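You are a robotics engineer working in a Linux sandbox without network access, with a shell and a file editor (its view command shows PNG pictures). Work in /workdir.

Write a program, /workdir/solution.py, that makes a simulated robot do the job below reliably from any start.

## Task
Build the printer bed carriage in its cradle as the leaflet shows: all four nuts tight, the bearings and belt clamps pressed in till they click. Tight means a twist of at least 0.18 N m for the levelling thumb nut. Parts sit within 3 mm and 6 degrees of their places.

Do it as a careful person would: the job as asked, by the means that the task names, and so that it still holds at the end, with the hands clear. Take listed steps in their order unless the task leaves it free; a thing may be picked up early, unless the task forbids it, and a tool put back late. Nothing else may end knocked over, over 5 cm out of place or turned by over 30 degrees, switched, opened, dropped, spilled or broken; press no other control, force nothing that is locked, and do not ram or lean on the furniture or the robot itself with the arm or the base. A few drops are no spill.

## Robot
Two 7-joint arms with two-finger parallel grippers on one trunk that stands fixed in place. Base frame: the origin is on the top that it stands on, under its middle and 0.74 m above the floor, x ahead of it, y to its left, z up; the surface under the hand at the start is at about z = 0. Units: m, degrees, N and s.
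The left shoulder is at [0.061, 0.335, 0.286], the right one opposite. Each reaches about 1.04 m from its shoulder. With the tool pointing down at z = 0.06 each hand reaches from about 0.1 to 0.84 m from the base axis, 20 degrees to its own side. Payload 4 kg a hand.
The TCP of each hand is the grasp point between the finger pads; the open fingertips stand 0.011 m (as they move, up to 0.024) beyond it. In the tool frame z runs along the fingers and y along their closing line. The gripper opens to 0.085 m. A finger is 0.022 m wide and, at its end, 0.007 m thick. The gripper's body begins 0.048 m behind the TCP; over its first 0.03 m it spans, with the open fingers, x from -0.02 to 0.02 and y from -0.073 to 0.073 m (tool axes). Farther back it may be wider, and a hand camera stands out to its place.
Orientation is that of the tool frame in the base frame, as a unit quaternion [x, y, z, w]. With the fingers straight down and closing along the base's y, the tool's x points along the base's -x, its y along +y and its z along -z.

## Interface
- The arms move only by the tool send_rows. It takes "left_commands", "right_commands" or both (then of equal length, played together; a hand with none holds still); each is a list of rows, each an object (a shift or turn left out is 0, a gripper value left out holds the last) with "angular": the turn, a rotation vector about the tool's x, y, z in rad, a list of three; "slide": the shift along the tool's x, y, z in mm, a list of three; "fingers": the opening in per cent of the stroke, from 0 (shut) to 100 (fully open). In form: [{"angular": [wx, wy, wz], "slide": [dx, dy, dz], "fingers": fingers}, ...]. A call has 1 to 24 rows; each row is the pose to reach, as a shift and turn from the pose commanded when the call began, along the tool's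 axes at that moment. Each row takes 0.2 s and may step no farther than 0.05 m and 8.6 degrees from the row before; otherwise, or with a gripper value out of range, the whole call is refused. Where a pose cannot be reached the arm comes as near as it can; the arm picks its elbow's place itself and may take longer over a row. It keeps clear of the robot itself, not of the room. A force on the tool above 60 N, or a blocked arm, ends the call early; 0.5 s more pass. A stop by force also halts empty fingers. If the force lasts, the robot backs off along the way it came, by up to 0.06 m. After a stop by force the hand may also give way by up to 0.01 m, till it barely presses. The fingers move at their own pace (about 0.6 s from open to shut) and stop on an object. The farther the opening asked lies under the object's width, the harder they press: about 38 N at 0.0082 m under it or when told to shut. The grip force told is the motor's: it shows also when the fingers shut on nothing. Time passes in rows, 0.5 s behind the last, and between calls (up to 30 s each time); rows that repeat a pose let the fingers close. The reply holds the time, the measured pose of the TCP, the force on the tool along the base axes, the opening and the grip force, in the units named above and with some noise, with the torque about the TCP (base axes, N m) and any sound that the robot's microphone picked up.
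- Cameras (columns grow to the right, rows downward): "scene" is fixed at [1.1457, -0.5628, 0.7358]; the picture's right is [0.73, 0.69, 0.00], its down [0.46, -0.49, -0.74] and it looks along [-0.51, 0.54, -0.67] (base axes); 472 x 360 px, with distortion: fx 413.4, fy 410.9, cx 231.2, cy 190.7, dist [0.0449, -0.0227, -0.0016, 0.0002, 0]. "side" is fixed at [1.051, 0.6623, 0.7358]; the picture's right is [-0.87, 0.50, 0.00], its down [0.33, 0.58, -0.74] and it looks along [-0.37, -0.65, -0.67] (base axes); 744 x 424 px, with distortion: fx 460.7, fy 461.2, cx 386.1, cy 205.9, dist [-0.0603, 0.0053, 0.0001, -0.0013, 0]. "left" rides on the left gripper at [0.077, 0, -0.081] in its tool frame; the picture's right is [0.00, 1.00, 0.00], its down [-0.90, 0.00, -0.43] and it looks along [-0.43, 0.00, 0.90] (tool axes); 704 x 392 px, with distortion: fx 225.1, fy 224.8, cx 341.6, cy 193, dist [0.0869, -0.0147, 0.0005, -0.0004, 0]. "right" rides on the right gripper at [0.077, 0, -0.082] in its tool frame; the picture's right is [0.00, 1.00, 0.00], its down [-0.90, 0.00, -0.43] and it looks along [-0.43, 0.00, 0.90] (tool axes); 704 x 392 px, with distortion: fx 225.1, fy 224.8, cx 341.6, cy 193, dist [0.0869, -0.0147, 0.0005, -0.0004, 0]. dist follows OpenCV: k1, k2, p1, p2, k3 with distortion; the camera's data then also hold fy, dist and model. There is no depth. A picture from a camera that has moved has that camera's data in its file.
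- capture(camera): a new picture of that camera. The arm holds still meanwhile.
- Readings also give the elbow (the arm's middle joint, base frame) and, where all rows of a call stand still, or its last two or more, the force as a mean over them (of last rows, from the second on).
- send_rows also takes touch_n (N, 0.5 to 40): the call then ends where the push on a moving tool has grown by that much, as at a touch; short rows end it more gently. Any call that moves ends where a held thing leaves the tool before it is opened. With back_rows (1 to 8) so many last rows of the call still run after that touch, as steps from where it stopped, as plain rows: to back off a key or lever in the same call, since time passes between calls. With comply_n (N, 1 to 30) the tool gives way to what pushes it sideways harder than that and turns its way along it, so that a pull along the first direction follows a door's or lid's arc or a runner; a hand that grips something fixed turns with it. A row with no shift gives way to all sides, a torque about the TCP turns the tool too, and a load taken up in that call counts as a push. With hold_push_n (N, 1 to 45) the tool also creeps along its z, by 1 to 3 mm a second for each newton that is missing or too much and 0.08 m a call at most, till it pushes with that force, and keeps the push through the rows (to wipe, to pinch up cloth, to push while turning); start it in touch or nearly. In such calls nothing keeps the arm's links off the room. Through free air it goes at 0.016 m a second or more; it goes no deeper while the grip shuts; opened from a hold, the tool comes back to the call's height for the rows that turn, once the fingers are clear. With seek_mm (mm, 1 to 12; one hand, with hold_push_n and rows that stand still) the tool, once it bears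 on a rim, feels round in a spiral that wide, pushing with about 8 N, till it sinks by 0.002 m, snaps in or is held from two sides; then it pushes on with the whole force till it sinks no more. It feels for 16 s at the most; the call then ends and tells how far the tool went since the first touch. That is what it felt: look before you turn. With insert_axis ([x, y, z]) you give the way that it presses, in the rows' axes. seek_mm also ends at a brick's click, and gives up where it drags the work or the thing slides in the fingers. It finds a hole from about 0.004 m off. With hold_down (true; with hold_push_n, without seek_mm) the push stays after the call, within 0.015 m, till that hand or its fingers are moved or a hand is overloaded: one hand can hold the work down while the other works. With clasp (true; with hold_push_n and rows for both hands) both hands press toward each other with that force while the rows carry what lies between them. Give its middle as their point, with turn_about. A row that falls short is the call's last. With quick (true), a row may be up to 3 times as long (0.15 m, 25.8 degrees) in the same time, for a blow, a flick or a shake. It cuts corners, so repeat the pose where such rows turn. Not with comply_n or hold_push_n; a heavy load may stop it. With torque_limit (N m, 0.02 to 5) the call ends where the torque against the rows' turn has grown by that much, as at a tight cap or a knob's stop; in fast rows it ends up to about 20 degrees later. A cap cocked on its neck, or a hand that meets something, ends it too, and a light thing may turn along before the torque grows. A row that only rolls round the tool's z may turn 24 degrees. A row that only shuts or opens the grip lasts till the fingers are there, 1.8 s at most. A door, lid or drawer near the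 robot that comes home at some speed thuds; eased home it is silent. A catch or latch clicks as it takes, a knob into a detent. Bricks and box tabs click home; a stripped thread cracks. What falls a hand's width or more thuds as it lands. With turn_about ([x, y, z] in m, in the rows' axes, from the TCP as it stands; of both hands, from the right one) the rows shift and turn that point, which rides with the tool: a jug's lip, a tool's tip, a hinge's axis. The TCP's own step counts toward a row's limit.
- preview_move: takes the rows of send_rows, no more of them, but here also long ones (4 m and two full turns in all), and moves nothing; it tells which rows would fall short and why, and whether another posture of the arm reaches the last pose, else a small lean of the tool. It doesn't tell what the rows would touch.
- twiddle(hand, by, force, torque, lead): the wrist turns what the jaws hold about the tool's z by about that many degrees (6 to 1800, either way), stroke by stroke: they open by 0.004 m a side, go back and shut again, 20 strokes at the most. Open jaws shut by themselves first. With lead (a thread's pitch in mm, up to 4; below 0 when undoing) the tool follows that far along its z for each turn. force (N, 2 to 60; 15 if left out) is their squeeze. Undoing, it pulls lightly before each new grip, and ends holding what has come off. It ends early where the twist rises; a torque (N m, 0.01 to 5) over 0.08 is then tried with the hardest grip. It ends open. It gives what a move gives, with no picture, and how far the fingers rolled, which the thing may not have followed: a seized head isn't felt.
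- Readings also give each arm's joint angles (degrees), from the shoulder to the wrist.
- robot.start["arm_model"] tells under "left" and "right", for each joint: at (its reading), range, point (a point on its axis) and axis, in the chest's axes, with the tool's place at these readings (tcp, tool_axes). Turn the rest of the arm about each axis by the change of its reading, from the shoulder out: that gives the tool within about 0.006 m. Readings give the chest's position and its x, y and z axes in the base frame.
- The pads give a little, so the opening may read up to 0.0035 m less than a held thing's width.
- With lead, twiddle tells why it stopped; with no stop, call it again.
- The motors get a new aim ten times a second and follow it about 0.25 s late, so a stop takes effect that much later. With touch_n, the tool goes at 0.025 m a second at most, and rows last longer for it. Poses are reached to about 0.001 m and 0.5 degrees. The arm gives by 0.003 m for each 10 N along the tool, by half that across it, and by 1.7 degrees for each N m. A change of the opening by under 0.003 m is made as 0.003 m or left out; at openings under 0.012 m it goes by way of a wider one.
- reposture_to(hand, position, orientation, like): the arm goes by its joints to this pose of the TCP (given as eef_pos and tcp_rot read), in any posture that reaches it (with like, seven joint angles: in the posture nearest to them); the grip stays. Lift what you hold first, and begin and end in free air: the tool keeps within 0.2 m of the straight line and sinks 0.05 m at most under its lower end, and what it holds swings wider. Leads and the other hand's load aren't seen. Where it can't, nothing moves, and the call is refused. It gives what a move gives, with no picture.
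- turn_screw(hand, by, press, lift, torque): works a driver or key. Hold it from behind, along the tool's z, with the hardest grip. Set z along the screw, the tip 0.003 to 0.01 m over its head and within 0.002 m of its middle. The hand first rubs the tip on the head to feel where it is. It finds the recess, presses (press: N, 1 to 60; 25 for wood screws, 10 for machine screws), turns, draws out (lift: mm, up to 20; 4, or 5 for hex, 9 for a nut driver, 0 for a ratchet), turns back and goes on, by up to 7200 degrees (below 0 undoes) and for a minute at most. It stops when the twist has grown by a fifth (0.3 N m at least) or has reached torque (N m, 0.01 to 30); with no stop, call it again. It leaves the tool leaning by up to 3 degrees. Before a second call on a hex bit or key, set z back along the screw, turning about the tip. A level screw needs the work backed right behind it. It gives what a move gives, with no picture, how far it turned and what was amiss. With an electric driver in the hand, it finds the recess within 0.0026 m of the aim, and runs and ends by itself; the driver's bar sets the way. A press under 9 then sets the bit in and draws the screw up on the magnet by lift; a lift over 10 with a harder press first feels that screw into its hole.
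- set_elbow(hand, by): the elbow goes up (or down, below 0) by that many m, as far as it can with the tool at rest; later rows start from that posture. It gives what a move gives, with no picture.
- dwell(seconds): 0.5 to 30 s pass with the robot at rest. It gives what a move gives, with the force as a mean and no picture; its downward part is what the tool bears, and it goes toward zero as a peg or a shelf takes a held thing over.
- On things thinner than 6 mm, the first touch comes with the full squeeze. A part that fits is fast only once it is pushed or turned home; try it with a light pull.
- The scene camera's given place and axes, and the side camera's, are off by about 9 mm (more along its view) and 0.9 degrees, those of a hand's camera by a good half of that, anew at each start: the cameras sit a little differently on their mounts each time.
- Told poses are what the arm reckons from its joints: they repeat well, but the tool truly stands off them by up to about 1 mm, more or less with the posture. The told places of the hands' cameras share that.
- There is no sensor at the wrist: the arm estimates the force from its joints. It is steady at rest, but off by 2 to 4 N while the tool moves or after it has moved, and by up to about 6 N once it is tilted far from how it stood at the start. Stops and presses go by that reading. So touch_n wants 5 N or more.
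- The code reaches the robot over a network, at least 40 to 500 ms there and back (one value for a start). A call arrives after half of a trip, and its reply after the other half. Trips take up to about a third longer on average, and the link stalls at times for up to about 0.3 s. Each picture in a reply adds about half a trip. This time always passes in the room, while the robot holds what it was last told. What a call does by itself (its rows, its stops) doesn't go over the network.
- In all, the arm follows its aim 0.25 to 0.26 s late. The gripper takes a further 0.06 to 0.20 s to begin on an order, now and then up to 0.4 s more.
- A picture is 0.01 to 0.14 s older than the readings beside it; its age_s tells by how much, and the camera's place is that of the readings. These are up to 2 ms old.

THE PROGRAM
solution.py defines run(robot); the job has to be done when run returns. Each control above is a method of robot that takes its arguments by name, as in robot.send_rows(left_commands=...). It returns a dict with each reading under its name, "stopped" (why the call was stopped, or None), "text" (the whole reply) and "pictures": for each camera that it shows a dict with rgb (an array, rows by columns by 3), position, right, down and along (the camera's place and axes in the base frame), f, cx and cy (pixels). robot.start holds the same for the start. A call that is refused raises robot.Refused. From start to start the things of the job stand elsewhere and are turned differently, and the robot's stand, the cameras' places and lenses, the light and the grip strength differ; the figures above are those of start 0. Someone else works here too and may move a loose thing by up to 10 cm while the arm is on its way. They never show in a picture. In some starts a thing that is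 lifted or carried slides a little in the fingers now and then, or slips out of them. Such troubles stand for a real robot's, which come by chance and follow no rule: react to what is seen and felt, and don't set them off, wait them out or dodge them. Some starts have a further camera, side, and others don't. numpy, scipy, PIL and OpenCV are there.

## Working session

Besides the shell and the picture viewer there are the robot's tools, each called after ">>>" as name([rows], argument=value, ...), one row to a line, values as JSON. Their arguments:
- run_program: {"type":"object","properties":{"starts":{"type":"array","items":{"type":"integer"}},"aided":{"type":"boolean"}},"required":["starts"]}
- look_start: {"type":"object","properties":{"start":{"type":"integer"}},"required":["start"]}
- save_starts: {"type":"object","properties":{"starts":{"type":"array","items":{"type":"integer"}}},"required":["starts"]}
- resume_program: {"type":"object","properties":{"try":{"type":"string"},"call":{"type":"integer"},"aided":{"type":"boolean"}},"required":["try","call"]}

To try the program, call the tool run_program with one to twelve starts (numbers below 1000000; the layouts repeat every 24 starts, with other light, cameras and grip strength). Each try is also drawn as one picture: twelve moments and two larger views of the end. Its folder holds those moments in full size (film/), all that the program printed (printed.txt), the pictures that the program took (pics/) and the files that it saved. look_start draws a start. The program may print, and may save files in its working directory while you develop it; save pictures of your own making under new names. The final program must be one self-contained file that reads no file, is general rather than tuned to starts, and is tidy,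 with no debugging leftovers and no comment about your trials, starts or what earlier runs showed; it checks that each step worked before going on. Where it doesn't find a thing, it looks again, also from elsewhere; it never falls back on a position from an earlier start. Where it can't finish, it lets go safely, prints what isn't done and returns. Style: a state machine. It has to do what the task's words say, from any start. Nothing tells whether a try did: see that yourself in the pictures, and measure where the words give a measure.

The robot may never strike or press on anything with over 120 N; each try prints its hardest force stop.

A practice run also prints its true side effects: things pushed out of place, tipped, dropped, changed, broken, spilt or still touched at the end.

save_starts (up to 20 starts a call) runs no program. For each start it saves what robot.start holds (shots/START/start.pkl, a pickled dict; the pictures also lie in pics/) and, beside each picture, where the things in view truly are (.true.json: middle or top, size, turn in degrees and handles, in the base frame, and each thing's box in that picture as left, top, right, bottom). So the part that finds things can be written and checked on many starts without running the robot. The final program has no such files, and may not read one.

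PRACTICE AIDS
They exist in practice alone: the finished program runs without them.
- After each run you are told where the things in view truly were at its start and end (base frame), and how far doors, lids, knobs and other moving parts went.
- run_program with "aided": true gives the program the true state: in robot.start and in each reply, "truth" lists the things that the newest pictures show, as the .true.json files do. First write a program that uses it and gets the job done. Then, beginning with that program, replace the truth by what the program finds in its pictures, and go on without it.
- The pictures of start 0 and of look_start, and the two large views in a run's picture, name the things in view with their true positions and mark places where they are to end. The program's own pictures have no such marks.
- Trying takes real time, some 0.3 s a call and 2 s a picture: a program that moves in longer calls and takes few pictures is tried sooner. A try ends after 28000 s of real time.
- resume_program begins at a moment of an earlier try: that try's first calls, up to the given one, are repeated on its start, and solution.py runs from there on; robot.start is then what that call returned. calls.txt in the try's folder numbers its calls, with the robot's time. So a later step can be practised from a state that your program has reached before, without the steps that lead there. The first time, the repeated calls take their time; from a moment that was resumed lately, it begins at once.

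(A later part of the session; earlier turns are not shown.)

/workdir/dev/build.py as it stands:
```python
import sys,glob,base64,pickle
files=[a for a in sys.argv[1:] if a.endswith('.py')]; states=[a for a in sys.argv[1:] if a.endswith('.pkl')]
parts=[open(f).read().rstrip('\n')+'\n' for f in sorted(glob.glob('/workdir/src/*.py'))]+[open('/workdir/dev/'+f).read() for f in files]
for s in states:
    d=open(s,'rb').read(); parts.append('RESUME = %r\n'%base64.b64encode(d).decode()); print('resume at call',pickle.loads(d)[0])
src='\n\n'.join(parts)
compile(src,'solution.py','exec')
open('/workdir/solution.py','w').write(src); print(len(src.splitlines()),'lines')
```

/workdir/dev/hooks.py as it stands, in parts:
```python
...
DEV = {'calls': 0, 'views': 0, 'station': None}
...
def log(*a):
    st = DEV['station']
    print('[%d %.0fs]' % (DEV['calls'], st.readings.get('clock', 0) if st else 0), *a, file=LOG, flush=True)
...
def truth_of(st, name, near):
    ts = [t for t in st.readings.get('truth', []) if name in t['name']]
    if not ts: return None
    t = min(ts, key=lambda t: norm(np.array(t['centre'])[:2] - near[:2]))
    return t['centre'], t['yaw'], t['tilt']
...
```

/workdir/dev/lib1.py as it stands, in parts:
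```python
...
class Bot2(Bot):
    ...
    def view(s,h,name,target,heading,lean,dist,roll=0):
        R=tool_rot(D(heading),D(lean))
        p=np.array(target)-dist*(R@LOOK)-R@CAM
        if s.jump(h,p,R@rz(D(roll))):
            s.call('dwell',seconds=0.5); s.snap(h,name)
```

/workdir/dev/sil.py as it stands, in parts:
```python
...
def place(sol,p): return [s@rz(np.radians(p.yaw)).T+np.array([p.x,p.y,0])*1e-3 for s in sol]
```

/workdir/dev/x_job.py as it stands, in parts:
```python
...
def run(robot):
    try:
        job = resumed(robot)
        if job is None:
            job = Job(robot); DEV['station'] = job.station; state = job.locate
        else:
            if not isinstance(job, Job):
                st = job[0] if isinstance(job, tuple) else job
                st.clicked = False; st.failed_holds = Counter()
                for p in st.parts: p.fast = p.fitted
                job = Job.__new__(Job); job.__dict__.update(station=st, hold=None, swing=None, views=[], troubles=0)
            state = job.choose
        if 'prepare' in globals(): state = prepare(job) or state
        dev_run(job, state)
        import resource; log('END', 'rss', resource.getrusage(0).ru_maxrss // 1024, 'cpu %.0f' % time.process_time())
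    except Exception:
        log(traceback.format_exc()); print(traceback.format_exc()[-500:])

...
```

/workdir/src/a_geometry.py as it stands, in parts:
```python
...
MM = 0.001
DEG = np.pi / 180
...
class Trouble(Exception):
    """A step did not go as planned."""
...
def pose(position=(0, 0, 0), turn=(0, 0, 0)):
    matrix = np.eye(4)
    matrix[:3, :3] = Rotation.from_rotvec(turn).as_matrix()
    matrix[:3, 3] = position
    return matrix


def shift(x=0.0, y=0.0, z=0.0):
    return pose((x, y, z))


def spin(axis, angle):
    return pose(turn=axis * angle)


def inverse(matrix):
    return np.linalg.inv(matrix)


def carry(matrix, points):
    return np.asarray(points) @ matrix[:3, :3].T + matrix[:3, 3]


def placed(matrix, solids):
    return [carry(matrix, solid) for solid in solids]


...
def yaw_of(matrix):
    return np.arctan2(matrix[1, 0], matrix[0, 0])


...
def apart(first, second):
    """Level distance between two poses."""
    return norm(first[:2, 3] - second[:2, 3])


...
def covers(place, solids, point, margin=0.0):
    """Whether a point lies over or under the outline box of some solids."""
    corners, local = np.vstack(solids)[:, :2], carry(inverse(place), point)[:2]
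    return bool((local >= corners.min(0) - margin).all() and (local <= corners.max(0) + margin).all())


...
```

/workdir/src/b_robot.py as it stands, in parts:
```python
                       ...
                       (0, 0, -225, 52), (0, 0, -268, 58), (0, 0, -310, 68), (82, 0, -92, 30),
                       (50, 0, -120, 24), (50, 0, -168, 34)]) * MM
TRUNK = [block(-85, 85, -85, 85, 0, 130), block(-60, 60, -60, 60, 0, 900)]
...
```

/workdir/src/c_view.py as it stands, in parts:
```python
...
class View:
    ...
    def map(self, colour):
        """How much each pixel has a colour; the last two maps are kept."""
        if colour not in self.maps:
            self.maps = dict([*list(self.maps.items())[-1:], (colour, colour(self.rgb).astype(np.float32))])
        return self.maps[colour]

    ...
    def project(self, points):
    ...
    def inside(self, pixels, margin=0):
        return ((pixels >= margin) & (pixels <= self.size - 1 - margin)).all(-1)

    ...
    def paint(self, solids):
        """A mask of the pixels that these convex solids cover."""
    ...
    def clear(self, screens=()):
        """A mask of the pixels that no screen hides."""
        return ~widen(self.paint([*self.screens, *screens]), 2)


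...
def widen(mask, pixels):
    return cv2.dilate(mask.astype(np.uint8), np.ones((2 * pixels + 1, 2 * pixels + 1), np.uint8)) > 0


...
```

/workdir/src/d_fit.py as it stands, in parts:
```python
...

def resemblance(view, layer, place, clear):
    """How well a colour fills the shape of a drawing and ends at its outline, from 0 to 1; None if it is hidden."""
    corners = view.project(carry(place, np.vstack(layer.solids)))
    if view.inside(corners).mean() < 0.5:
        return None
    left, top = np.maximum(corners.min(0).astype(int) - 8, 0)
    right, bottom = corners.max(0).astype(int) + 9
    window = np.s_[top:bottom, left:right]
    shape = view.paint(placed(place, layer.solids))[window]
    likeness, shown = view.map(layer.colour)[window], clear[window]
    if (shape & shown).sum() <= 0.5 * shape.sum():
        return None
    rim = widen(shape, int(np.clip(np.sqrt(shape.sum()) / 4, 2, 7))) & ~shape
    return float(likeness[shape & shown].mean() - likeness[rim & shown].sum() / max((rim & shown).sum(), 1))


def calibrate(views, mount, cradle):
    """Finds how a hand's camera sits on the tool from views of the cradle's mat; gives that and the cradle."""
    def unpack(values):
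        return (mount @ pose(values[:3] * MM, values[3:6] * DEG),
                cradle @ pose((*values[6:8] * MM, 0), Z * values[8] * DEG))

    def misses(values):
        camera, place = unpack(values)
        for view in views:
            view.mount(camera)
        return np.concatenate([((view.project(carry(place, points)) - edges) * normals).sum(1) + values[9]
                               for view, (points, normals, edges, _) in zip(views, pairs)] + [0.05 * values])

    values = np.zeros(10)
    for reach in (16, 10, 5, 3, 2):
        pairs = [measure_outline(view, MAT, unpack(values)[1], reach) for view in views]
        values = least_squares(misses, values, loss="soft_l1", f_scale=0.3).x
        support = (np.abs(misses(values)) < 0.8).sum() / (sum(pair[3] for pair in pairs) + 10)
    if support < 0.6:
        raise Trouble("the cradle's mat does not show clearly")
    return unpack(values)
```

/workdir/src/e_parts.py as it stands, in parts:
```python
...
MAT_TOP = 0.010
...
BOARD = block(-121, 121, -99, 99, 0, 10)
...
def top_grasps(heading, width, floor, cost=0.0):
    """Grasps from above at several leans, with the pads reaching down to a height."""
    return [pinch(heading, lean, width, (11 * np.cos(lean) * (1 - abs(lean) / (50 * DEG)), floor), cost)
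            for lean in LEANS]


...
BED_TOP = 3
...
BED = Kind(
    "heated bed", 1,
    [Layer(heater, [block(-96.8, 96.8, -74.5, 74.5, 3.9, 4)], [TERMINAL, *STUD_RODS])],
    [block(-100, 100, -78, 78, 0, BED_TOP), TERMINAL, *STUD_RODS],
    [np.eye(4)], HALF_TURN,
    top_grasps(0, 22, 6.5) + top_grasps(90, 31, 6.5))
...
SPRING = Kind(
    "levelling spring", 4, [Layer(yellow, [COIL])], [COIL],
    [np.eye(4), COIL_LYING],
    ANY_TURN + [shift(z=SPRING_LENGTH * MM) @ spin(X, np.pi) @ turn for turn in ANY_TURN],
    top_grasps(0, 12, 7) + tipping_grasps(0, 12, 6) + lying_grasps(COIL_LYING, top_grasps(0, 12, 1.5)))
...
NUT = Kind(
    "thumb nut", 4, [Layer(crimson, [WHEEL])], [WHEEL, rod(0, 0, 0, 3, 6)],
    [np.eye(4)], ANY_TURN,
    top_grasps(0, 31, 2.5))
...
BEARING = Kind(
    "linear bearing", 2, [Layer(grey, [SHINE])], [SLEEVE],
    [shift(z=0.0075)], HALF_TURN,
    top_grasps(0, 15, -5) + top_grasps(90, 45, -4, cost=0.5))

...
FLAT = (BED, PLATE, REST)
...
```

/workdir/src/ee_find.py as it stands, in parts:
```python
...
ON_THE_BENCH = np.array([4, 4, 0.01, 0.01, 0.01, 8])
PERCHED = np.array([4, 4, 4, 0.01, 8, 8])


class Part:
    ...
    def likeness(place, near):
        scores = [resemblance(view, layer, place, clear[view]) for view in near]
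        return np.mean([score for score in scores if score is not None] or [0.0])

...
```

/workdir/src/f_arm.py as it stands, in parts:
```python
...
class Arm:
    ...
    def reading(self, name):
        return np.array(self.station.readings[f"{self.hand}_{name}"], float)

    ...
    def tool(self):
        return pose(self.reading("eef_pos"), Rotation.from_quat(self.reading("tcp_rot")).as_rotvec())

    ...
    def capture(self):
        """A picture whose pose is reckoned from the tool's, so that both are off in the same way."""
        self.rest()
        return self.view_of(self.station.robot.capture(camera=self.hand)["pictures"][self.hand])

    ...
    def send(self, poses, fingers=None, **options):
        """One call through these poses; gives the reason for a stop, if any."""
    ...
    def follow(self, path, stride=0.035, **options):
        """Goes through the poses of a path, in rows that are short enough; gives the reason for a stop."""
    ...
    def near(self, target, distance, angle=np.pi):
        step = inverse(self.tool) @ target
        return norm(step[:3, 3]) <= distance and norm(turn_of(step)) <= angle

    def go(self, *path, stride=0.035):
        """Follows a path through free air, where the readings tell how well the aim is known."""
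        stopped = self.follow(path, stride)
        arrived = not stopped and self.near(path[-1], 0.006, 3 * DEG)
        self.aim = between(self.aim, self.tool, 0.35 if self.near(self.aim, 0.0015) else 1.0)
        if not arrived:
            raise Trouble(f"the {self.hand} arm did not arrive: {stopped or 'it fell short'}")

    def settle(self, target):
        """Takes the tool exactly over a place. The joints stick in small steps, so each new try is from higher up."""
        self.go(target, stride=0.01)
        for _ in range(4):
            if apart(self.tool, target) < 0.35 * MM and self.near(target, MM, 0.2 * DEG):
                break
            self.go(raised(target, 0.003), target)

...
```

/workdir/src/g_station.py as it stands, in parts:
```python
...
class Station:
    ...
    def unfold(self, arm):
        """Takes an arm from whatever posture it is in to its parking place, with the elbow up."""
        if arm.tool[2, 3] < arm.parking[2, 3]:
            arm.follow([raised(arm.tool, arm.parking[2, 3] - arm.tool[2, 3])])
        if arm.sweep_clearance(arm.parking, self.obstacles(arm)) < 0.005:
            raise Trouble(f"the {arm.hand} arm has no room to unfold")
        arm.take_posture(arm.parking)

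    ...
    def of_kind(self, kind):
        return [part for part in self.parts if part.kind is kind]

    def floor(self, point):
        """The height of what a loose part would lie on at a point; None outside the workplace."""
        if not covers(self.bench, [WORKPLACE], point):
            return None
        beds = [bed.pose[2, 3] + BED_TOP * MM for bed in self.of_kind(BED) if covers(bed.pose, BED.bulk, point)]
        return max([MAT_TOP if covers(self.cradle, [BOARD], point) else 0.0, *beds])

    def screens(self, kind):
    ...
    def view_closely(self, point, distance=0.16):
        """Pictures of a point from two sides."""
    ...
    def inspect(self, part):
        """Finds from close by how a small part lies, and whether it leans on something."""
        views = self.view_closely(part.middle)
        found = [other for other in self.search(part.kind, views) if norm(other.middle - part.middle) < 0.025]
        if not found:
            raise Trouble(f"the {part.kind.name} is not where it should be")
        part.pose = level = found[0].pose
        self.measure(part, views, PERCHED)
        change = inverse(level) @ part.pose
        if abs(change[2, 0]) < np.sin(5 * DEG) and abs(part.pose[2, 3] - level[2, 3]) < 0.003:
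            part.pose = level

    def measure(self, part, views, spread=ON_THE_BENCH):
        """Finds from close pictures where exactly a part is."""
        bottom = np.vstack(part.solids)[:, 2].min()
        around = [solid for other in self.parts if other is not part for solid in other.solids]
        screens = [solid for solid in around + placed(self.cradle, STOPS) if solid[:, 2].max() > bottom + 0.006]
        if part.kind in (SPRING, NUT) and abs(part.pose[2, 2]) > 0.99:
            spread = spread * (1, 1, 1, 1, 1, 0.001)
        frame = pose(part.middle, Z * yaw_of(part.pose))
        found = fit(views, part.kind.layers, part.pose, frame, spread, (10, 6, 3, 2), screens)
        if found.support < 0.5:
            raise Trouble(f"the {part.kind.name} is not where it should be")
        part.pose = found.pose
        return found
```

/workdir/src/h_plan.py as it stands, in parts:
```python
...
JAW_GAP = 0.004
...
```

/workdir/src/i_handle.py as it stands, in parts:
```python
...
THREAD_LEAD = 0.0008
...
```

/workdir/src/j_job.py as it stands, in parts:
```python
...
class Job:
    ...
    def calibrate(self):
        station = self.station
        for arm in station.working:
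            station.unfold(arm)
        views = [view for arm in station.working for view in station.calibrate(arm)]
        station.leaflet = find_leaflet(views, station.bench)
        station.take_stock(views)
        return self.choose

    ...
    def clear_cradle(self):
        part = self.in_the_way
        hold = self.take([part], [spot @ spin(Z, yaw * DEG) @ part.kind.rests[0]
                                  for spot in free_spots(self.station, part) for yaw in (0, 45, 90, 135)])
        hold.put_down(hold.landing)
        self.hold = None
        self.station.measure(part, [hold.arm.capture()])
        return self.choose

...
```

View /workdir/v/a.png

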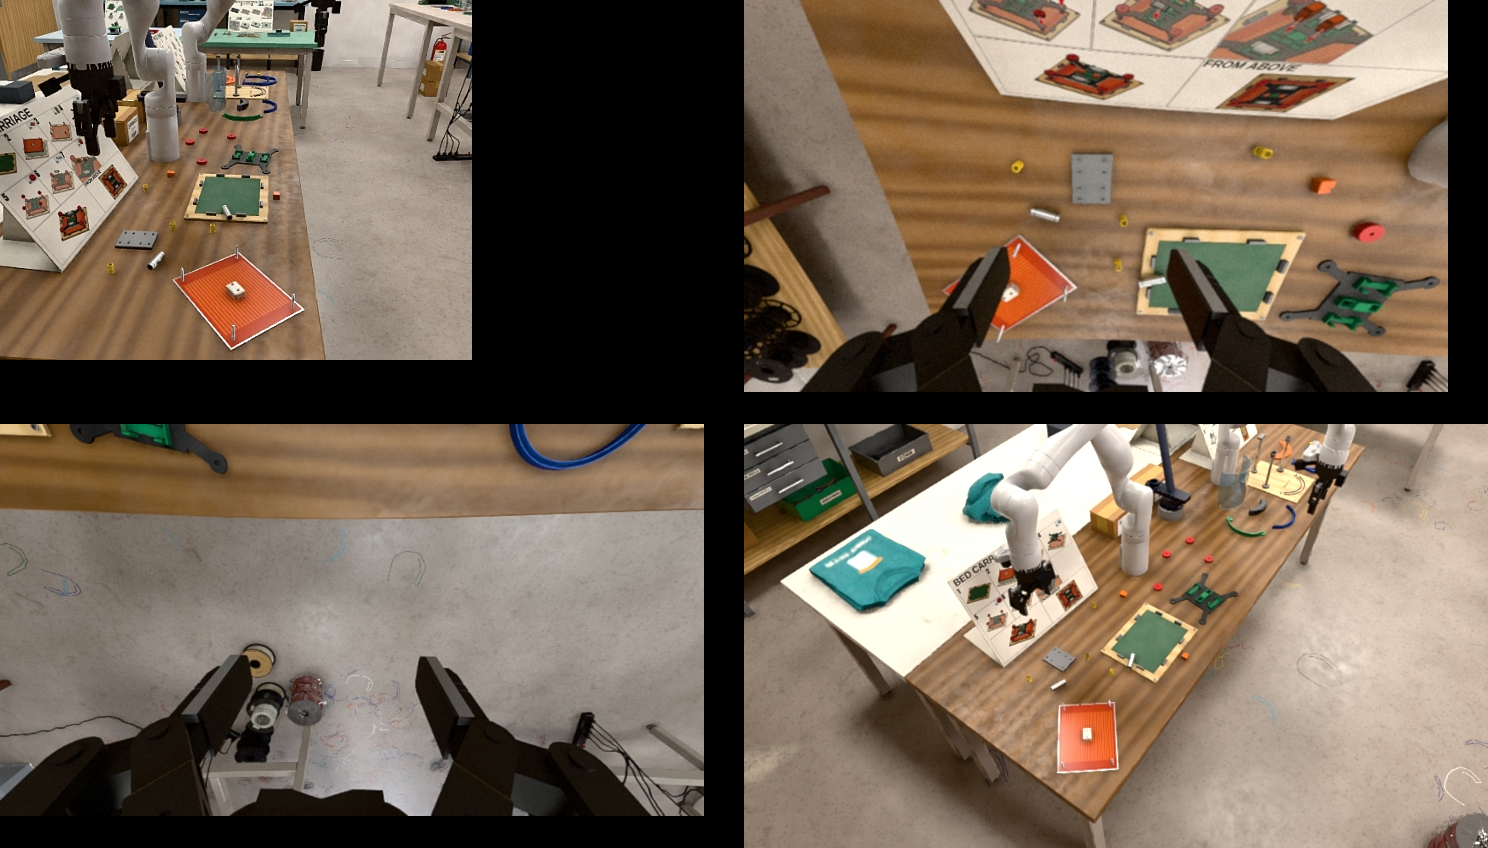

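```bash
cd /workdir && python3 - <<'E'
import re
def sub(f,a,b,n=1):
    s=open(f).read(); assert s.count(a)>=1,(f,a); open(f,'w').write(s.replace(a,b) if n==0 else s.replace(a,b,n))
sub('src/b_robot.py','''                       (50, 0, -120, 24), (50, 0, -168, 34)]) * MM''','''                       (50, 0, -120, 24), (50, 0, -168, 34),
                       *product((-45,), (-17, 0, 17), (-92, -107, -122), (13,))]) * MM''')
sub('src/e_parts.py','top_grasps(90, 45, -4, cost=0.5)','top_grasps(90, 45, -0.5, cost=0.5)')
sub('src/ee_find.py','PERCHED = np.array([4, 4, 4, 0.01, 8, 8])\n','')
sub('src/f_arm.py','''    def go(self, *path, stride=0.035):
        """Follows a path through free air, where the readings tell how well the aim is known."""
        stopped = self.follow(path, stride)''','''    def go(self, *path, stride=0.035, **options):
        """Follows a path through free air, where the readings tell how well the aim is known."""
        stopped = self.follow(path, stride, **options)''')
sub('src/f_arm.py','''        self.go(target, stride=0.01)
        for _ in range(4):
            if apart(self.tool, target) < 0.35 * MM and self.near(target, MM, 0.2 * DEG):
                break
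''','''        self.go(target, stride=0.005, touch_n=12)
        for _ in range(4):
            if apart(self.tool, target) < 0.35 * MM and self.near(target, MM, 0.2 * DEG):
                break
            if self.tool[2, 3] > target[2, 3] + 1.5 * MM:
                raise Trouble(f"the {self.hand} hand bears on something")
''')
sub('src/g_station.py','''        beds = [bed.pose[2, 3] + BED_TOP * MM for bed in self.of_kind(BED) if covers(bed.pose, BED.bulk, point)]
        return max([MAT_TOP if covers(self.cradle, [BOARD], point) else 0.0, *beds])
''','''        sheets = [(self.cradle, BOARD)] + [(part.pose, sheet) for part in self.parts if part.kind in FLAT
                                           for sheet in part.kind.layers[0].solids]
        return max([0.0] + [carry(place, sheet)[:, 2].max() for place, sheet in sheets
                            if covers(place, [sheet], point)])

    def resting(self, place):
        """How a bearing lies at a place: level, or with one end up on the edge of something."""
        along = np.linspace(-0.022, 0.022, 23)
        heights = np.array([self.floor(point) or 0.0 for point in carry(place, np.outer(along, X))])
        slopes = np.arange(-20, 21) * 0.015
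        middles = (heights - np.outer(slopes, along)).max(1)
        best = np.argmin(middles + 1e-4 * np.abs(slopes))
        return (shift(*place[:2, 3], middles[best]) @ spin(Z, yaw_of(place)) @ spin(Y, -np.arctan(slopes[best]))
                @ BEARING.rests[0])
''')
sub('src/g_station.py','''        part.pose = level = found[0].pose
        self.measure(part, views, PERCHED)
        change = inverse(level) @ part.pose
        if abs(change[2, 0]) < np.sin(5 * DEG) and abs(part.pose[2, 3] - level[2, 3]) < 0.003:
            part.pose = level

    def measure(self, part, views, spread=ON_THE_BENCH):
        """Finds from close pictures where exactly a part is."""
''','''        part.pose = self.resting(found[0].pose) if part.kind is BEARING else found[0].pose
        self.measure(part, views)

    def confirm(self, part, view):
        """Measures a part in a picture; if that does not show it clearly, looks again from two sides."""
        try:
            self.measure(part, [view])
        except Trouble:
            self.measure(part, self.view_closely(part.middle))

    def measure(self, part, views):
        """Finds from close pictures where exactly a part is."""
''')
sub('src/g_station.py','''        if part.kind in (SPRING, NUT) and abs(part.pose[2, 2]) > 0.99:
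            spread = spread * (1, 1, 1, 1, 1, 0.001)
''','''        round_from_above = part.kind in (SPRING, NUT) and abs(part.pose[2, 2]) > 0.99
        spread = ON_THE_BENCH * (1, 1, 1, 1, 1, 0.001 if round_from_above else 1)
''')
sub('src/g_station.py','''        if found.support < 0.5:
''','''        if found.support < 0.5 and likeness(views, part.kind.layers[0], found.pose, screens) < 0.45:
''')
sub('src/j_job.py','''        for arm in station.working:
            station.unfold(arm)''','''        for arm in station.arms:
            station.unfold(arm)''')
sub('src/j_job.py','''            station.measure(part, [hold.arm.capture()])
            if apart''','''            station.confirm(part, hold.arm.capture())
            if apart''')
sub('src/j_job.py','self.station.measure(part, [hold.arm.capture()])','self.station.confirm(part, hold.arm.capture())')
sub('src/d_fit.py','''def calibrate(views''','''def likeness(views, layer, place, screens):
    """The mean resemblance over the views that show a drawing."""
    scores = [resemblance(view, layer, place, view.clear(screens)) for view in views]
    return np.mean([score for score in scores if score is not None] or [0.0])


def calibrate(views''')
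E
grep -n likeness src/*.py
```

```text
src/d_fit.py:56:def find_edges(rgb, likeness, pixels, normals, reach):
src/d_fit.py:59:    profile = sample_across(likeness, pixels, normals, steps)
src/d_fit.py:127:    likeness, shown = view.map(layer.colour)[window], clear[window]
src/d_fit.py:131:    return float(likeness[shape & shown].mean() - likeness[rim & shown].sum() / max((rim & shown).sum(), 1))
src/d_fit.py:134:def likeness(views, layer, place, screens):
src/ee_find.py:96:    def likeness(place, near):
src/ee_find.py:112:        guesses.sort(key=lambda guess: -likeness(guess, near[:2]))
src/ee_find.py:113:        if likeness(guesses[0], near[:2]) > 0.3:
src/ee_find.py:116:            found.append(max(((likeness(place, near), place) for place in fits), key=lambda pair: pair[0]))
src/g_station.py:206:        if found.support < 0.5 and likeness(views, part.kind.layers[0], found.pose, screens) < 0.45:
```

```bash
cd /workdir && python3 - <<'E'
def sub(f,a,b,n=1):
    s=open(f).read(); assert s.count(a)>=1,(f,a); open(f,'w').write(s.replace(a,b) if n==0 else s.replace(a,b,n))
s=open('src/d_fit.py').read()
i=s.index('def resemblance('); j=s.index('def calibrate(')
s=s[:i]+'''def resemblance(views, layer, place, clear):
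    """How well a colour fills the shape of a drawing and ends at its outline, from 0 to 1.

    `clear` holds for each view the mask of the pixels that nothing hides.
    """
    scores = []
    for view in views:
        corners = view.project(carry(place, np.vstack(layer.solids)))
        if view.inside(corners).mean() < 0.5:
            continue
        left, top = np.maximum(corners.min(0).astype(int) - 8, 0)
        right, bottom = corners.max(0).astype(int) + 9
        window = np.s_[top:bottom, left:right]
        shape = view.paint(placed(place, layer.solids))[window]
        likeness, shown = view.map(layer.colour)[window], clear[view][window]
        if (shape & shown).sum() > 0.5 * shape.sum():
            rim = widen(shape, int(np.clip(np.sqrt(shape.sum()) / 4, 2, 7))) & ~shape & shown
            scores.append(likeness[shape & shown].mean() - likeness[rim].sum() / max(rim.sum(), 1))
    return float(np.mean(scores or [0.0]))


'''+s[j:]
open('src/d_fit.py','w').write(s)
sub('src/ee_find.py','''
    def likeness(place, near):
        scores = [resemblance(view, layer, place, clear[view]) for view in near]
        return np.mean([score for score in scores if score is not None] or [0.0])

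''','')
sub('src/ee_find.py','-likeness(guess, near[:2]))','-resemblance(near[:2], layer, guess, clear))')
sub('src/ee_find.py','if likeness(guesses[0], near[:2]) > 0.3','if resemblance(near[:2], layer, guesses[0], clear) > 0.3')
sub('src/ee_find.py','''found.append(max(((likeness(place, near), place) for place in fits), key=lambda pair: pair[0]))''',
'''found.append(max(((resemblance(near, layer, place, clear), place) for place in fits),
                             key=lambda pair: pair[0]))''')
sub('src/g_station.py','''        if found.support < 0.5 and likeness(views, part.kind.layers[0], found.pose, screens) < 0.45:
''','''        if found.support < 0.5 and (part.kind in FLAT or resemblance(
                views, part.kind.layers[0], found.pose, {view: view.clear(screens) for view in views}) < 0.45):
''')
E
cat > dev/x_nut4.py <<'E'
def tighten(swing, axis):
    arm, width = swing.arm, swing.grasp.width
    top = (arm.aim @ inverse(swing.grasp.tool))[2, 3] - axis[2, 3]
    total = 0.0
    def arc(first, last, press=0.0):
        height = max(top - THREAD_LEAD * total / (2 * np.pi), 0) - press
        return [pose(axis[:3, 3] + height * Z, Z * (swing.yaw - a)) @ swing.grasp.tool
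                for a in np.linspace(first, last, int(abs(last - first) / (8.2 * DEG)) + 2)]
    turned = 0.0; limits = []; run_ = 0; probing = False
    for n in range(70):
        limit = limits.pop(0) if probing else 0.2
        arm.send(arc(turned, 0))
        free0 = arm.reading('torque')[2]
        stop = arm.send([arm.aim, *arc(0, swing.span, MM)[1:]], fingers=0.0, **({'torque_limit': limit} if limit else {}))
        turned = (swing.yaw - yaw_of(arm.tool @ inverse(swing.grasp.tool)) + 1) % (2 * np.pi) - 1
        total += turned
        loaded, g = arm.reading('torque')[2], arm.reading('grasp_force')
        arm.send([arm.aim], fingers=width + 2 * JAW_GAP)
        log('STROKE', n, 'limit', limit, 'turned %.0f' % (turned / DEG), 'total %.2f' % (total / 2 / np.pi), 'g%.0f' % g, 'free0 %.2f loaded %.2f free %.2f' % (free0, loaded, arm.reading('torque')[2]), stop)
        if not probing:
            run_ = run_ + 1 if stop else 0
            if run_ >= 3 or total > 8.5 * 2 * np.pi: probing = True; limits = [.2, .25, .25, .3, .3, .35, .35, .4, .4, .45, .45, .5, .5, None, None, None]
        elif not limits: break
    DEV['nuts'] = DEV.get('nuts', 0) + 1
    if DEV['nuts'] >= 2: raise RuntimeError('enough')
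E
ls runs/020_start5/state*; grep -n 'STATE fit_nut' runs/020_start5/log.txt; sed -n '/^def find_small/,$p' src/ee_find.py
```

```text
runs/020_start5/state_c0055.pkl
runs/020_start5/state_c0092.pkl
runs/020_start5/state_c0122.pkl
runs/020_start5/state_c0143.pkl
runs/020_start5/state_c0171.pkl
runs/020_start5/state_c0196.pkl
runs/020_start5/state_c0225.pkl
runs/020_start5/state_c0256.pkl
runs/020_start5/state_c0366.pkl
runs/020_start5/state_c0515.pkl
runs/020_start5/state_c0558.pkl
runs/020_start5/state_c0714.pkl
runs/020_start5/state_c0888.pkl
runs/020_start5/state_c0942.pkl
runs/020_start5/state_c0977.pkl
runs/020_start5/state_c0982.pkl
runs/020_start5/state_c1009.pkl
runs/020_start5/state_c1034.pkl
runs/020_start5/state_c1059.pkl
runs/020_start5/state_c1084.pkl
278:[256 464s] STATE fit_nut thumb nut
395:[366 770s] STATE fit_nut thumb nut
597:[558 1355s] STATE fit_nut thumb nut
760:[714 1750s] STATE fit_nut thumb nut
def find_small(kind, views, screens, floor):
    """The poses of the small parts of a kind with their scores, the likeliest first.

    `floor` tells the height of what lies at a point, or None where no part is looked for.
    """
    layer, middle = kind.layers[0], np.vstack(kind.layers[0].solids).mean(0)
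    clear = {view: view.clear(screens) for view in views}
    sightings = [(view, point, pixel) for view in views for point, pixel in spots(kind, view, clear[view], floor)]
    found = []
    for view, point, pixel in sorted(sightings, key=lambda sighting: norm(sighting[0].eye - sighting[1])):
        if any(score > 0.75 and norm((carry(place, middle) - point)[:2]) < 0.016 for score, place in found):
            continue
        near = [view, *best_views([other for other in views if other is not view and other.shows(point, clear[other])],
                                  point, 2)]
        guesses = []
        for rest, yaw in product(kind.rests, np.arange(0, 360, 15) * DEG):
            turned = shift(z=floor(point)) @ spin(Z, yaw) @ rest
            centre = carry(turned, middle)
            guesses.append(pose(view.meet(pixel, centre[2]) - centre) @ turned)
        guesses.sort(key=lambda guess: -resemblance(near[:2], layer, guess, clear))
        if resemblance(near[:2], layer, guesses[0], clear) > 0.3:
            fits = [fit(near, kind.layers, guess, pose(carry(guess, middle)), ON_THE_BENCH, (4, 3, 2), screens).pose
                    for guess in guesses[:6]]
            found.append(max(((resemblance(near, layer, place, clear), place) for place in fits),
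                             key=lambda pair: pair[0]))
    distinct = []
    for score, place in sorted(found, key=lambda pair: -pair[0]):
        if score > 0.45 and all(norm(carry(place, middle) - carry(other, middle)) > 0.014 for _, other in distinct):
            distinct.append((score, place))
    return distinct
```

```bash
cd /workdir && python3 dev/build.py hooks.py x_job.py x_nut4.py runs/020_start5/state_c0256.pkl && sed -n 250,258p runs/020_start5/calls.txt | cut -c1-100
```

```text
resume at call 256
1900 lines
250 455.0 s send_rows
251 456.1 s send_rows
252 459.2 s send_rows
253 460.3 s send_rows
254 462.4 s send_rows
255 463.5 s dwell
256 463.7 s capture
257 469.5 s send_rows
258 473.0 s send_rows
```

>>> resume_program(try="020_start5", call=256, aided=true)

```text
start 5: the program ran to its end; ended at 1201 s after 322 calls; force stops 0; side effects: none; picture: runs/021_start5/film.png
truly, at the start (base frame, m): heated bed middle [0.764, -0.263, 0.017], turned -15.0 degrees; levelling spring middle [0.55, -0.013, 0.01], turned -81.0 degrees; levelling spring middle [0.567, -0.18, 0.01], turned -28.0 degrees; levelling spring middle [0.616, -0.18, 0.01], turned 70.0 degrees; levelling spring middle [0.684, -0.433, 0.01], turned 9.0 degrees; carriage plate middle [0.72, 0.32, 0.009], turned 92.0 degrees; levelling thumb nut middle [0.587, 0.336, 0.007], turned 155.0 degrees; levelling thumb nut middle [0.555, 0.054, 0.007], turned 14.0 degrees; levelling thumb nut middle [0.448, 0.226, 0.007], turned -4.0 degrees; levelling thumb nut middle [0.483, 0.281, 0.007], turned -93.0 degrees; linear bearing middle [0.743, -0.013, 0.018], turned -173.0 degrees; belt clamp middle [0.642, 0.177, 0.008], turned 166.0 degrees; linear bearing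 middle [0.527, -0.31, 0.008], turned -178.0 degrees; belt clamp middle [0.725, 0.133, 0.008], turned 168.0 degrees; leaflet middle [0.39, -0.072, 0.133], turned 89.0 degrees; bearing rest middle [0.555, -0.245, 0.006], turned 90.0 degrees
truly, at the end (base frame, m): heated bed middle [0.74, -0.03, 0.027], turned -91.0 degrees; levelling spring middle [0.677, 0.056, 0.023], turned -168.0 degrees; levelling spring middle [0.805, 0.055, 0.023], turned -60.0 degrees; levelling spring middle [0.676, -0.114, 0.023], turned -1.0 degrees; levelling spring middle [0.802, -0.116, 0.023], turned -52.0 degrees; carriage plate middle [0.74, -0.03, 0.042], turned 89.0 degrees; levelling thumb nut middle [0.587, 0.336, 0.007], turned 155.0 degrees; levelling thumb nut middle [0.802, -0.116, 0.043], turned -71.0 degrees; levelling thumb nut middle [0.678, 0.056, 0.043], turned -136.0 degrees; levelling thumb nut middle [0.483, 0.281, 0.007], turned -93.0 degrees; linear bearing middle [0.561, 0.211, 0.008], turned -135.0 degrees; belt clamp middle [0.642, 0.177, 0.008], turned 166.0 degrees; linear bearing middle [0.527, -0.31, 0.008], turned -178.0 degrees; belt clamp middle [0.725, 0.133, 0.008], turned 168.0 degrees; leaflet middle [0.39, -0.072, 0.133], turned 89.0 degrees; bearing rest middle [0.555, -0.245, 0.006], turned 90.0 degrees
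ack (most recent call last):
  File "solution.py", line 1863, in run
    dev_run(job, state)
    ~~~~~~~^^^^^^^^^^^^
  File "solution.py", line 1841, in dev_run
    try: state = state()
                 ~~~~~^^
  File "solution.py", line 1669, in tighten_nut
    tighten(self.swing, nut.pose)
    ~~~~~~~^^^^^^^^^^^^^^^^^^^^^^
  File "solution.py", line 1897, in tighten
    if DEV['nuts'] >= 2: raise RuntimeError('enough')
                         ^^^^^^^^^^^^^^^^^^^^^^^^^^^^
RuntimeError: enough
```

```bash
cd /workdir; grep -e STROKE -e heard -e TROUBLE runs/021_start5/log.txt | sed 's/^\[[0-9]* [0-9]*s\] STROKE //' | cut -c1-135
```

```text
0 limit 0.2 turned 90 total 0.25 g28 free0 0.16 loaded 0.19 free 0.21 None
1 limit 0.2 turned 90 total 0.50 g27 free0 0.09 loaded 0.07 free 0.12 None
2 limit 0.2 turned 77 total 0.71 g27 free0 -0.03 loaded 0.15 free 0.17 stopped in row 11 (right hand): the torque grew by the amount as
3 limit 0.2 turned 90 total 0.96 g28 free0 -0.02 loaded 0.19 free -0.02 None
4 limit 0.2 turned 90 total 1.21 g28 free0 0.05 loaded 0.10 free 0.12 None
5 limit 0.2 turned 90 total 1.46 g28 free0 0.03 loaded 0.07 free 0.07 None
6 limit 0.2 turned 90 total 1.71 g28 free0 0.12 loaded 0.08 free 0.05 None
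7 limit 0.2 turned 35 total 1.81 g28 free0 -0.13 loaded 0.06 free 0.11 stopped in row 6 (right hand): the torque grew by the amount ask
8 limit 0.2 turned 90 total 2.06 g28 free0 0.05 loaded 0.13 free 0.10 None
9 limit 0.2 turned 21 total 2.12 g28 free0 -0.19 loaded -0.01 free 0.04 stopped in row 5 (right hand): the torque grew by the amount as
10 limit 0.2 turned 90 total 2.37 g28 free0 0.01 loaded 0.16 free 0.09 None
11 limit 0.2 turned 90 total 2.62 g28 free0 0.05 loaded 0.03 free 0.08 None
12 limit 0.2 turned 90 total 2.87 g28 free0 0.10 loaded 0.18 free 0.18 None
13 limit 0.2 turned 90 total 3.12 g28 free0 0.19 loaded 0.22 free 0.25 None
14 limit 0.2 turned 90 total 3.37 g28 free0 0.16 loaded 0.17 free 0.20 None
15 limit 0.2 turned 90 total 3.62 g28 free0 0.18 loaded 0.00 free 0.04 None
16 limit 0.2 turned 90 total 3.87 g28 free0 0.20 loaded 0.26 free 0.12 None
17 limit 0.2 turned 90 total 4.12 g28 free0 0.06 loaded 0.21 free 0.16 None
18 limit 0.2 turned 90 total 4.37 g28 free0 0.12 loaded 0.11 free 0.14 None
19 limit 0.2 turned 28 total 4.44 g28 free0 -0.02 loaded 0.24 free 0.24 stopped in row 5 (right hand): the torque grew by the amount as
20 limit 0.2 turned 90 total 4.69 g28 free0 0.18 loaded 0.14 free 0.07 None
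21 limit 0.2 turned 90 total 4.94 g28 free0 0.15 loaded 0.13 free 0.14 None
22 limit 0.2 turned 90 total 5.19 g28 free0 0.23 loaded 0.20 free 0.13 None
23 limit 0.2 turned 26 total 5.27 g28 free0 -0.03 loaded 0.21 free 0.26 stopped in row 5 (right hand): the torque grew by the amount as
24 limit 0.2 turned 90 total 5.52 g28 free0 0.13 loaded 0.19 free 0.21 None
25 limit 0.2 turned 90 total 5.77 g28 free0 0.28 loaded 0.19 free 0.19 None
26 limit 0.2 turned 90 total 6.02 g28 free0 0.26 loaded 0.19 free -0.06 None
27 limit 0.2 turned 26 total 6.09 g28 free0 0.13 loaded -0.09 free 0.13 stopped in row 5 (right hand): the torque grew by the amount as
28 limit 0.2 turned 2 total 6.09 g28 free0 0.12 loaded -0.25 free 0.05 stopped in row 3 (right hand): the torque grew by the amount ask
29 limit 0.2 turned 8 total 6.12 g28 free0 0.02 loaded -0.06 free 0.01 stopped in row 4 (right hand): the torque grew by the amount ask
30 limit 0.2 turned 2 total 6.12 g28 free0 -0.03 loaded 0.03 free 0.18 stopped in row 3 (right hand): the torque grew by the amount ask
31 limit 0.25 turned 5 total 6.14 g28 free0 0.02 loaded -0.10 free 0.16 stopped in row 4 (right hand): the torque grew by the amount as
32 limit 0.25 turned 13 total 6.17 g28 free0 0.13 loaded -0.17 free 0.09 stopped in row 4 (right hand): the torque grew by the amount a
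33 limit 0.3 turned 15 total 6.22 g28 free0 -0.04 loaded -0.12 free 0.05 stopped in row 4 (right hand): the torque grew by the amount a
34 limit 0.3 turned 19 total 6.27 g28 free0 0.23 loaded -0.22 free -0.02 stopped in row 4 (right hand): the torque grew by the amount a
35 limit 0.35 turned 20 total 6.32 g28 free0 0.13 loaded 0.02 free 0.28 stopped in row 4 (right hand): the torque grew by the amount as
36 limit 0.35 turned 22 total 6.38 g28 free0 0.11 loaded 0.16 free 0.24 stopped in row 5 (right hand): the torque grew by the amount as
37 limit 0.4 turned 2 total 6.39 g28 free0 0.08 loaded -0.23 free 0.08 stopped in row 3 (right hand): the torque grew by the amount ask
38 limit 0.4 turned 29 total 6.47 g28 free0 0.14 loaded -0.07 free 0.02 stopped in row 6 (right hand): the torque grew by the amount as
39 limit 0.45 turned 30 total 6.56 g28 free0 0.06 loaded -0.24 free 0.05 stopped in row 6 (right hand): the torque grew by the amount a
40 limit 0.45 turned 29 total 6.64 g28 free0 0.11 loaded 0.02 free 0.16 stopped in row 6 (right hand): the torque grew by the amount as
41 limit 0.5 turned 89 total 6.89 g28 free0 0.12 loaded 0.24 free 0.10 None
42 limit 0.5 turned 53 total 7.03 g28 free0 0.19 loaded 0.08 free 0.19 stopped in row 9 (right hand): the torque grew by the amount ask
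43 limit None turned 90 total 7.28 g28 free0 0.24 loaded 0.30 free 0.19 None
44 limit None turned 90 total 7.53 g28 free0 -0.03 loaded 0.21 free 0.29 None
45 limit None turned 90 total 7.78 g28 free0 0.01 loaded 0.18 free 0.32 None
0 limit 0.2 turned 120 total 0.33 g28 free0 0.17 loaded 0.11 free 0.03 None
1 limit 0.2 turned 120 total 0.67 g28 free0 0.17 loaded 0.08 free 0.03 None
2 limit 0.2 turned 120 total 1.00 g28 free0 0.15 loaded 0.12 free 0.13 None
3 limit 0.2 turned 120 total 1.33 g28 free0 0.17 loaded 0.29 free 0.25 None
4 limit 0.2 turned 56 total 1.49 g27 free0 0.08 loaded 0.18 free 0.19 stopped in row 9 (left hand): the torque grew by the amount asked
5 limit 0.2 turned 120 total 1.82 g28 free0 0.22 loaded 0.18 free 0.22 None
6 limit 0.2 turned 120 total 2.15 g28 free0 0.16 loaded 0.27 free 0.25 None
7 limit 0.2 turned 120 total 2.49 g27 free0 0.16 loaded 0.09 free 0.11 None
8 limit 0.2 turned 120 total 2.82 g27 free0 0.06 loaded 0.13 free 0.16 None
9 limit 0.2 turned 30 total 2.90 g28 free0 0.11 loaded 0.29 free 0.30 stopped in row 6 (left hand): the torque grew by the amount asked
10 limit 0.2 turned 120 total 3.24 g28 free0 0.18 loaded 0.24 free 0.23 None
11 limit 0.2 turned 65 total 3.42 g27 free0 0.08 loaded 0.13 free 0.18 stopped in row 10 (left hand): the torque grew by the amount ask
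12 limit 0.2 turned 120 total 3.75 g28 free0 0.28 loaded 0.17 free 0.16 None
13 limit 0.2 turned 120 total 4.08 g28 free0 0.16 loaded 0.17 free 0.12 None
14 limit 0.2 turned 120 total 4.41 g27 free0 0.25 loaded 0.22 free 0.23 None
15 limit 0.2 turned 120 total 4.75 g28 free0 0.16 loaded 0.14 free 0.19 None
16 limit 0.2 turned 120 total 5.08 g28 free0 0.14 loaded 0.15 free 0.17 None
17 limit 0.2 turned 120 total 5.41 g28 free0 0.20 loaded 0.25 free 0.22 None
18 limit 0.2 turned 24 total 5.48 g28 free0 0.07 loaded 0.34 free 0.34 stopped in row 6 (left hand): the torque grew by the amount aske
19 limit 0.2 turned 38 total 5.59 g28 free0 0.09 loaded 0.06 free 0.09 stopped in row 8 (left hand): the torque grew by the amount aske
20 limit 0.2 turned 120 total 5.92 g28 free0 0.26 loaded 0.25 free 0.16 None
21 limit 0.2 turned 36 total 6.02 g28 free0 0.15 loaded 0.11 free 0.27 stopped in row 7 (left hand): the torque grew by the amount aske
22 limit 0.2 turned 6 total 6.04 g28 free0 0.21 loaded 0.01 free 0.17 stopped in row 4 (left hand): the torque grew by the amount asked
23 limit 0.2 turned 2 total 6.04 g28 free0 0.24 loaded 0.03 free 0.19 stopped in row 3 (left hand): the torque grew by the amount asked
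24 limit 0.2 turned 6 total 6.06 g28 free0 0.21 loaded 0.11 free 0.23 stopped in row 4 (left hand): the torque grew by the amount asked
25 limit 0.25 turned 9 total 6.08 g28 free0 0.24 loaded -0.17 free 0.14 stopped in row 4 (left hand): the torque grew by the amount ask
26 limit 0.25 turned 4 total 6.09 g28 free0 0.07 loaded 0.00 free 0.01 stopped in row 3 (left hand): the torque grew by the amount aske
27 limit 0.3 turned 5 total 6.11 g28 free0 0.00 loaded -0.16 free 0.04 stopped in row 3 (left hand): the torque grew by the amount aske
28 limit 0.3 turned 8 total 6.13 g27 free0 0.16 loaded 0.04 free 0.25 stopped in row 4 (left hand): the torque grew by the amount asked
29 limit 0.35 turned 25 total 6.20 g28 free0 0.26 loaded -0.09 free 0.15 stopped in row 6 (left hand): the torque grew by the amount as
30 limit 0.35 turned 2 total 6.21 g27 free0 0.15 loaded 0.12 free 0.17 stopped in row 3 (left hand): the torque grew by the amount aske
31 limit 0.4 turned 30 total 6.29 g28 free0 0.20 loaded 0.00 free 0.20 stopped in row 7 (left hand): the torque grew by the amount aske
32 limit 0.4 turned 119 total 6.62 g28 free0 0.32 loaded 0.36 free 0.15 None
33 limit 0.45 turned 9 total 6.64 g28 free0 0.14 loaded 0.00 free 0.17 stopped in row 4 (left hand): the torque grew by the amount aske
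34 limit 0.45 turned 12 total 6.68 g28 free0 0.10 loaded -0.16 free 0.06 stopped in row 4 (left hand): the torque grew by the amount as
35 limit 0.5 turned 119 total 7.01 g28 free0 0.20 loaded 0.48 free 0.22 None
36 limit 0.5 turned 119 total 7.34 g28 free0 0.25 loaded 0.44 free 0.29 None
37 limit None turned 119 total 7.67 g28 free0 0.09 loaded 0.34 free 0.20 None
38 limit None turned 119 total 8.00 g28 free0 0.23 loaded 0.30 free 0.16 None
39 limit None turned 119 total 8.33 g28 free0 0.20 loaded 0.26 free 0.13 None
```

```bash
cd /workdir && cat > dev/x_nut4.py <<'E'
def tighten(swing, axis):
    arm, width = swing.arm, swing.grasp.width
    st = arm.station
    top = (arm.aim @ inverse(swing.grasp.tool))[2, 3] - axis[2, 3]
    total = 0.0
    def arc(first, last, press=0.0):
        height = max(top - THREAD_LEAD * total / (2 * np.pi), 0) - press
        return [pose(axis[:3, 3] + height * Z, Z * (swing.yaw - a)) @ swing.grasp.tool
                for a in np.linspace(first, last, int(abs(last - first) / (8.2 * DEG)) + 2)]
    def true():
        r = st.robot.capture(camera=arm.hand); DEV['calls'] += 1; st.readings['truth'] = r['truth']
        return truth_of(st, 'thumb nut', axis[:3, 3])
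    turned = 0.0; small = 0; big = 0; last = None
    for n in range(70):
        span = swing.span
        if total > 5.6 * 2 * np.pi:
            if last is None: last = true(); log('TRUE', last)
            if small < 20: span = 16 * DEG; small += 1
            else: big += 1
            if big > 4: break
        arm.send(arc(turned, 0))
        free0 = arm.reading('torque')[2]
        stop = arm.send([arm.aim, *arc(0, span, MM)[1:]], fingers=0.0)
        turned = span; total += turned
        loaded, g, w = arm.reading('torque')[2], arm.reading('grasp_force'), arm.opening
        arm.send([arm.aim], fingers=width + 2 * JAW_GAP)
        free = arm.reading('torque')[2]
        went = ''
        if last is not None:
            t = true(); went = (last[1] - t[1] + 90) % 360 - 90, t[0]; last = t
        log('STROKE', n, 'turned %.0f' % (turned / DEG), 'total %.2f' % (total / 2 / np.pi), 'g%.0f w%.1f' % (g, w * 1e3), 'free0 %.2f loaded %.2f free %.2f' % (free0, loaded, free), 'diff %.2f' % (loaded - free), went, stop or '')
    DEV['nuts'] = DEV.get('nuts', 0) + 1
    if DEV['nuts'] >= 2: raise SystemError('enough')
E
sed -i "s/log(traceback.format_exc()); print(traceback.format_exc()\[-500:\])/log(traceback.format_exc()); print(traceback.format_exc()[-150:])/" dev/x_job.py
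python3 dev/build.py hooks.py x_job.py x_nut4.py runs/020_start5/state_c0256.pkl
```

```text
resume at call 256
1908 lines
```

>>> resume_program(try="020_start5", call=256, aided=true)

```text
start 5: the program ran to its end; ended at 1161 s after 375 calls; force stops 0; side effects: none; picture: runs/022_start5/film.png
truly, at the start (base frame, m): heated bed middle [0.764, -0.263, 0.017], turned -15.0 degrees; levelling spring middle [0.55, -0.013, 0.01], turned -81.0 degrees; levelling spring middle [0.567, -0.18, 0.01], turned -28.0 degrees; levelling spring middle [0.616, -0.18, 0.01], turned 70.0 degrees; levelling spring middle [0.684, -0.433, 0.01], turned 9.0 degrees; carriage plate middle [0.72, 0.32, 0.009], turned 92.0 degrees; levelling thumb nut middle [0.587, 0.336, 0.007], turned 155.0 degrees; levelling thumb nut middle [0.555, 0.054, 0.007], turned 14.0 degrees; levelling thumb nut middle [0.448, 0.226, 0.007], turned -4.0 degrees; levelling thumb nut middle [0.483, 0.281, 0.007], turned -93.0 degrees; linear bearing middle [0.743, -0.013, 0.018], turned -173.0 degrees; belt clamp middle [0.642, 0.177, 0.008], turned 166.0 degrees; linear bearing middle [0.527, -0.31, 0.008], turned -178.0 degrees; belt clamp middle [0.725, 0.133, 0.008], turned 168.0 degrees; leaflet middle [0.39, -0.072, 0.133], turned 89.0 degrees; bearing rest middle [0.555, -0.245, 0.006], turned 90.0 degrees
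truly, at the end (base frame, m): heated bed middle [0.74, -0.03, 0.027], turned -91.0 degrees; levelling spring middle [0.677, 0.056, 0.023], turned -168.0 degrees; levelling spring middle [0.805, 0.054, 0.023], turned -60.0 degrees; levelling spring middle [0.676, -0.115, 0.023], turned -2.0 degrees; levelling spring middle [0.802, -0.116, 0.023], turned -52.0 degrees; carriage plate middle [0.74, -0.03, 0.042], turned 89.0 degrees; levelling thumb nut middle [0.587, 0.336, 0.007], turned 155.0 degrees; levelling thumb nut middle [0.802, -0.116, 0.043], turned -69.0 degrees; levelling thumb nut middle [0.678, 0.056, 0.043], turned -131.0 degrees; levelling thumb nut middle [0.483, 0.281, 0.007], turned -93.0 degrees; linear bearing middle [0.561, 0.211, 0.008], turned -135.0 degrees; belt clamp middle [0.642, 0.177, 0.008], turned 166.0 degrees; linear bearing middle [0.527, -0.31, 0.008], turned -178.0 degrees; belt clamp middle [0.725, 0.133, 0.008], turned 168.0 degrees; leaflet middle [0.39, -0.072, 0.133], turned 89.0 degrees; bearing rest middle [0.555, -0.245, 0.006], turned 90.0 degrees
, line 1905, in tighten
    if DEV['nuts'] >= 2: raise SystemError('enough')
                         ^^^^^^^^^^^^^^^^^^^^^^^^^^^
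SystemError: enough
```

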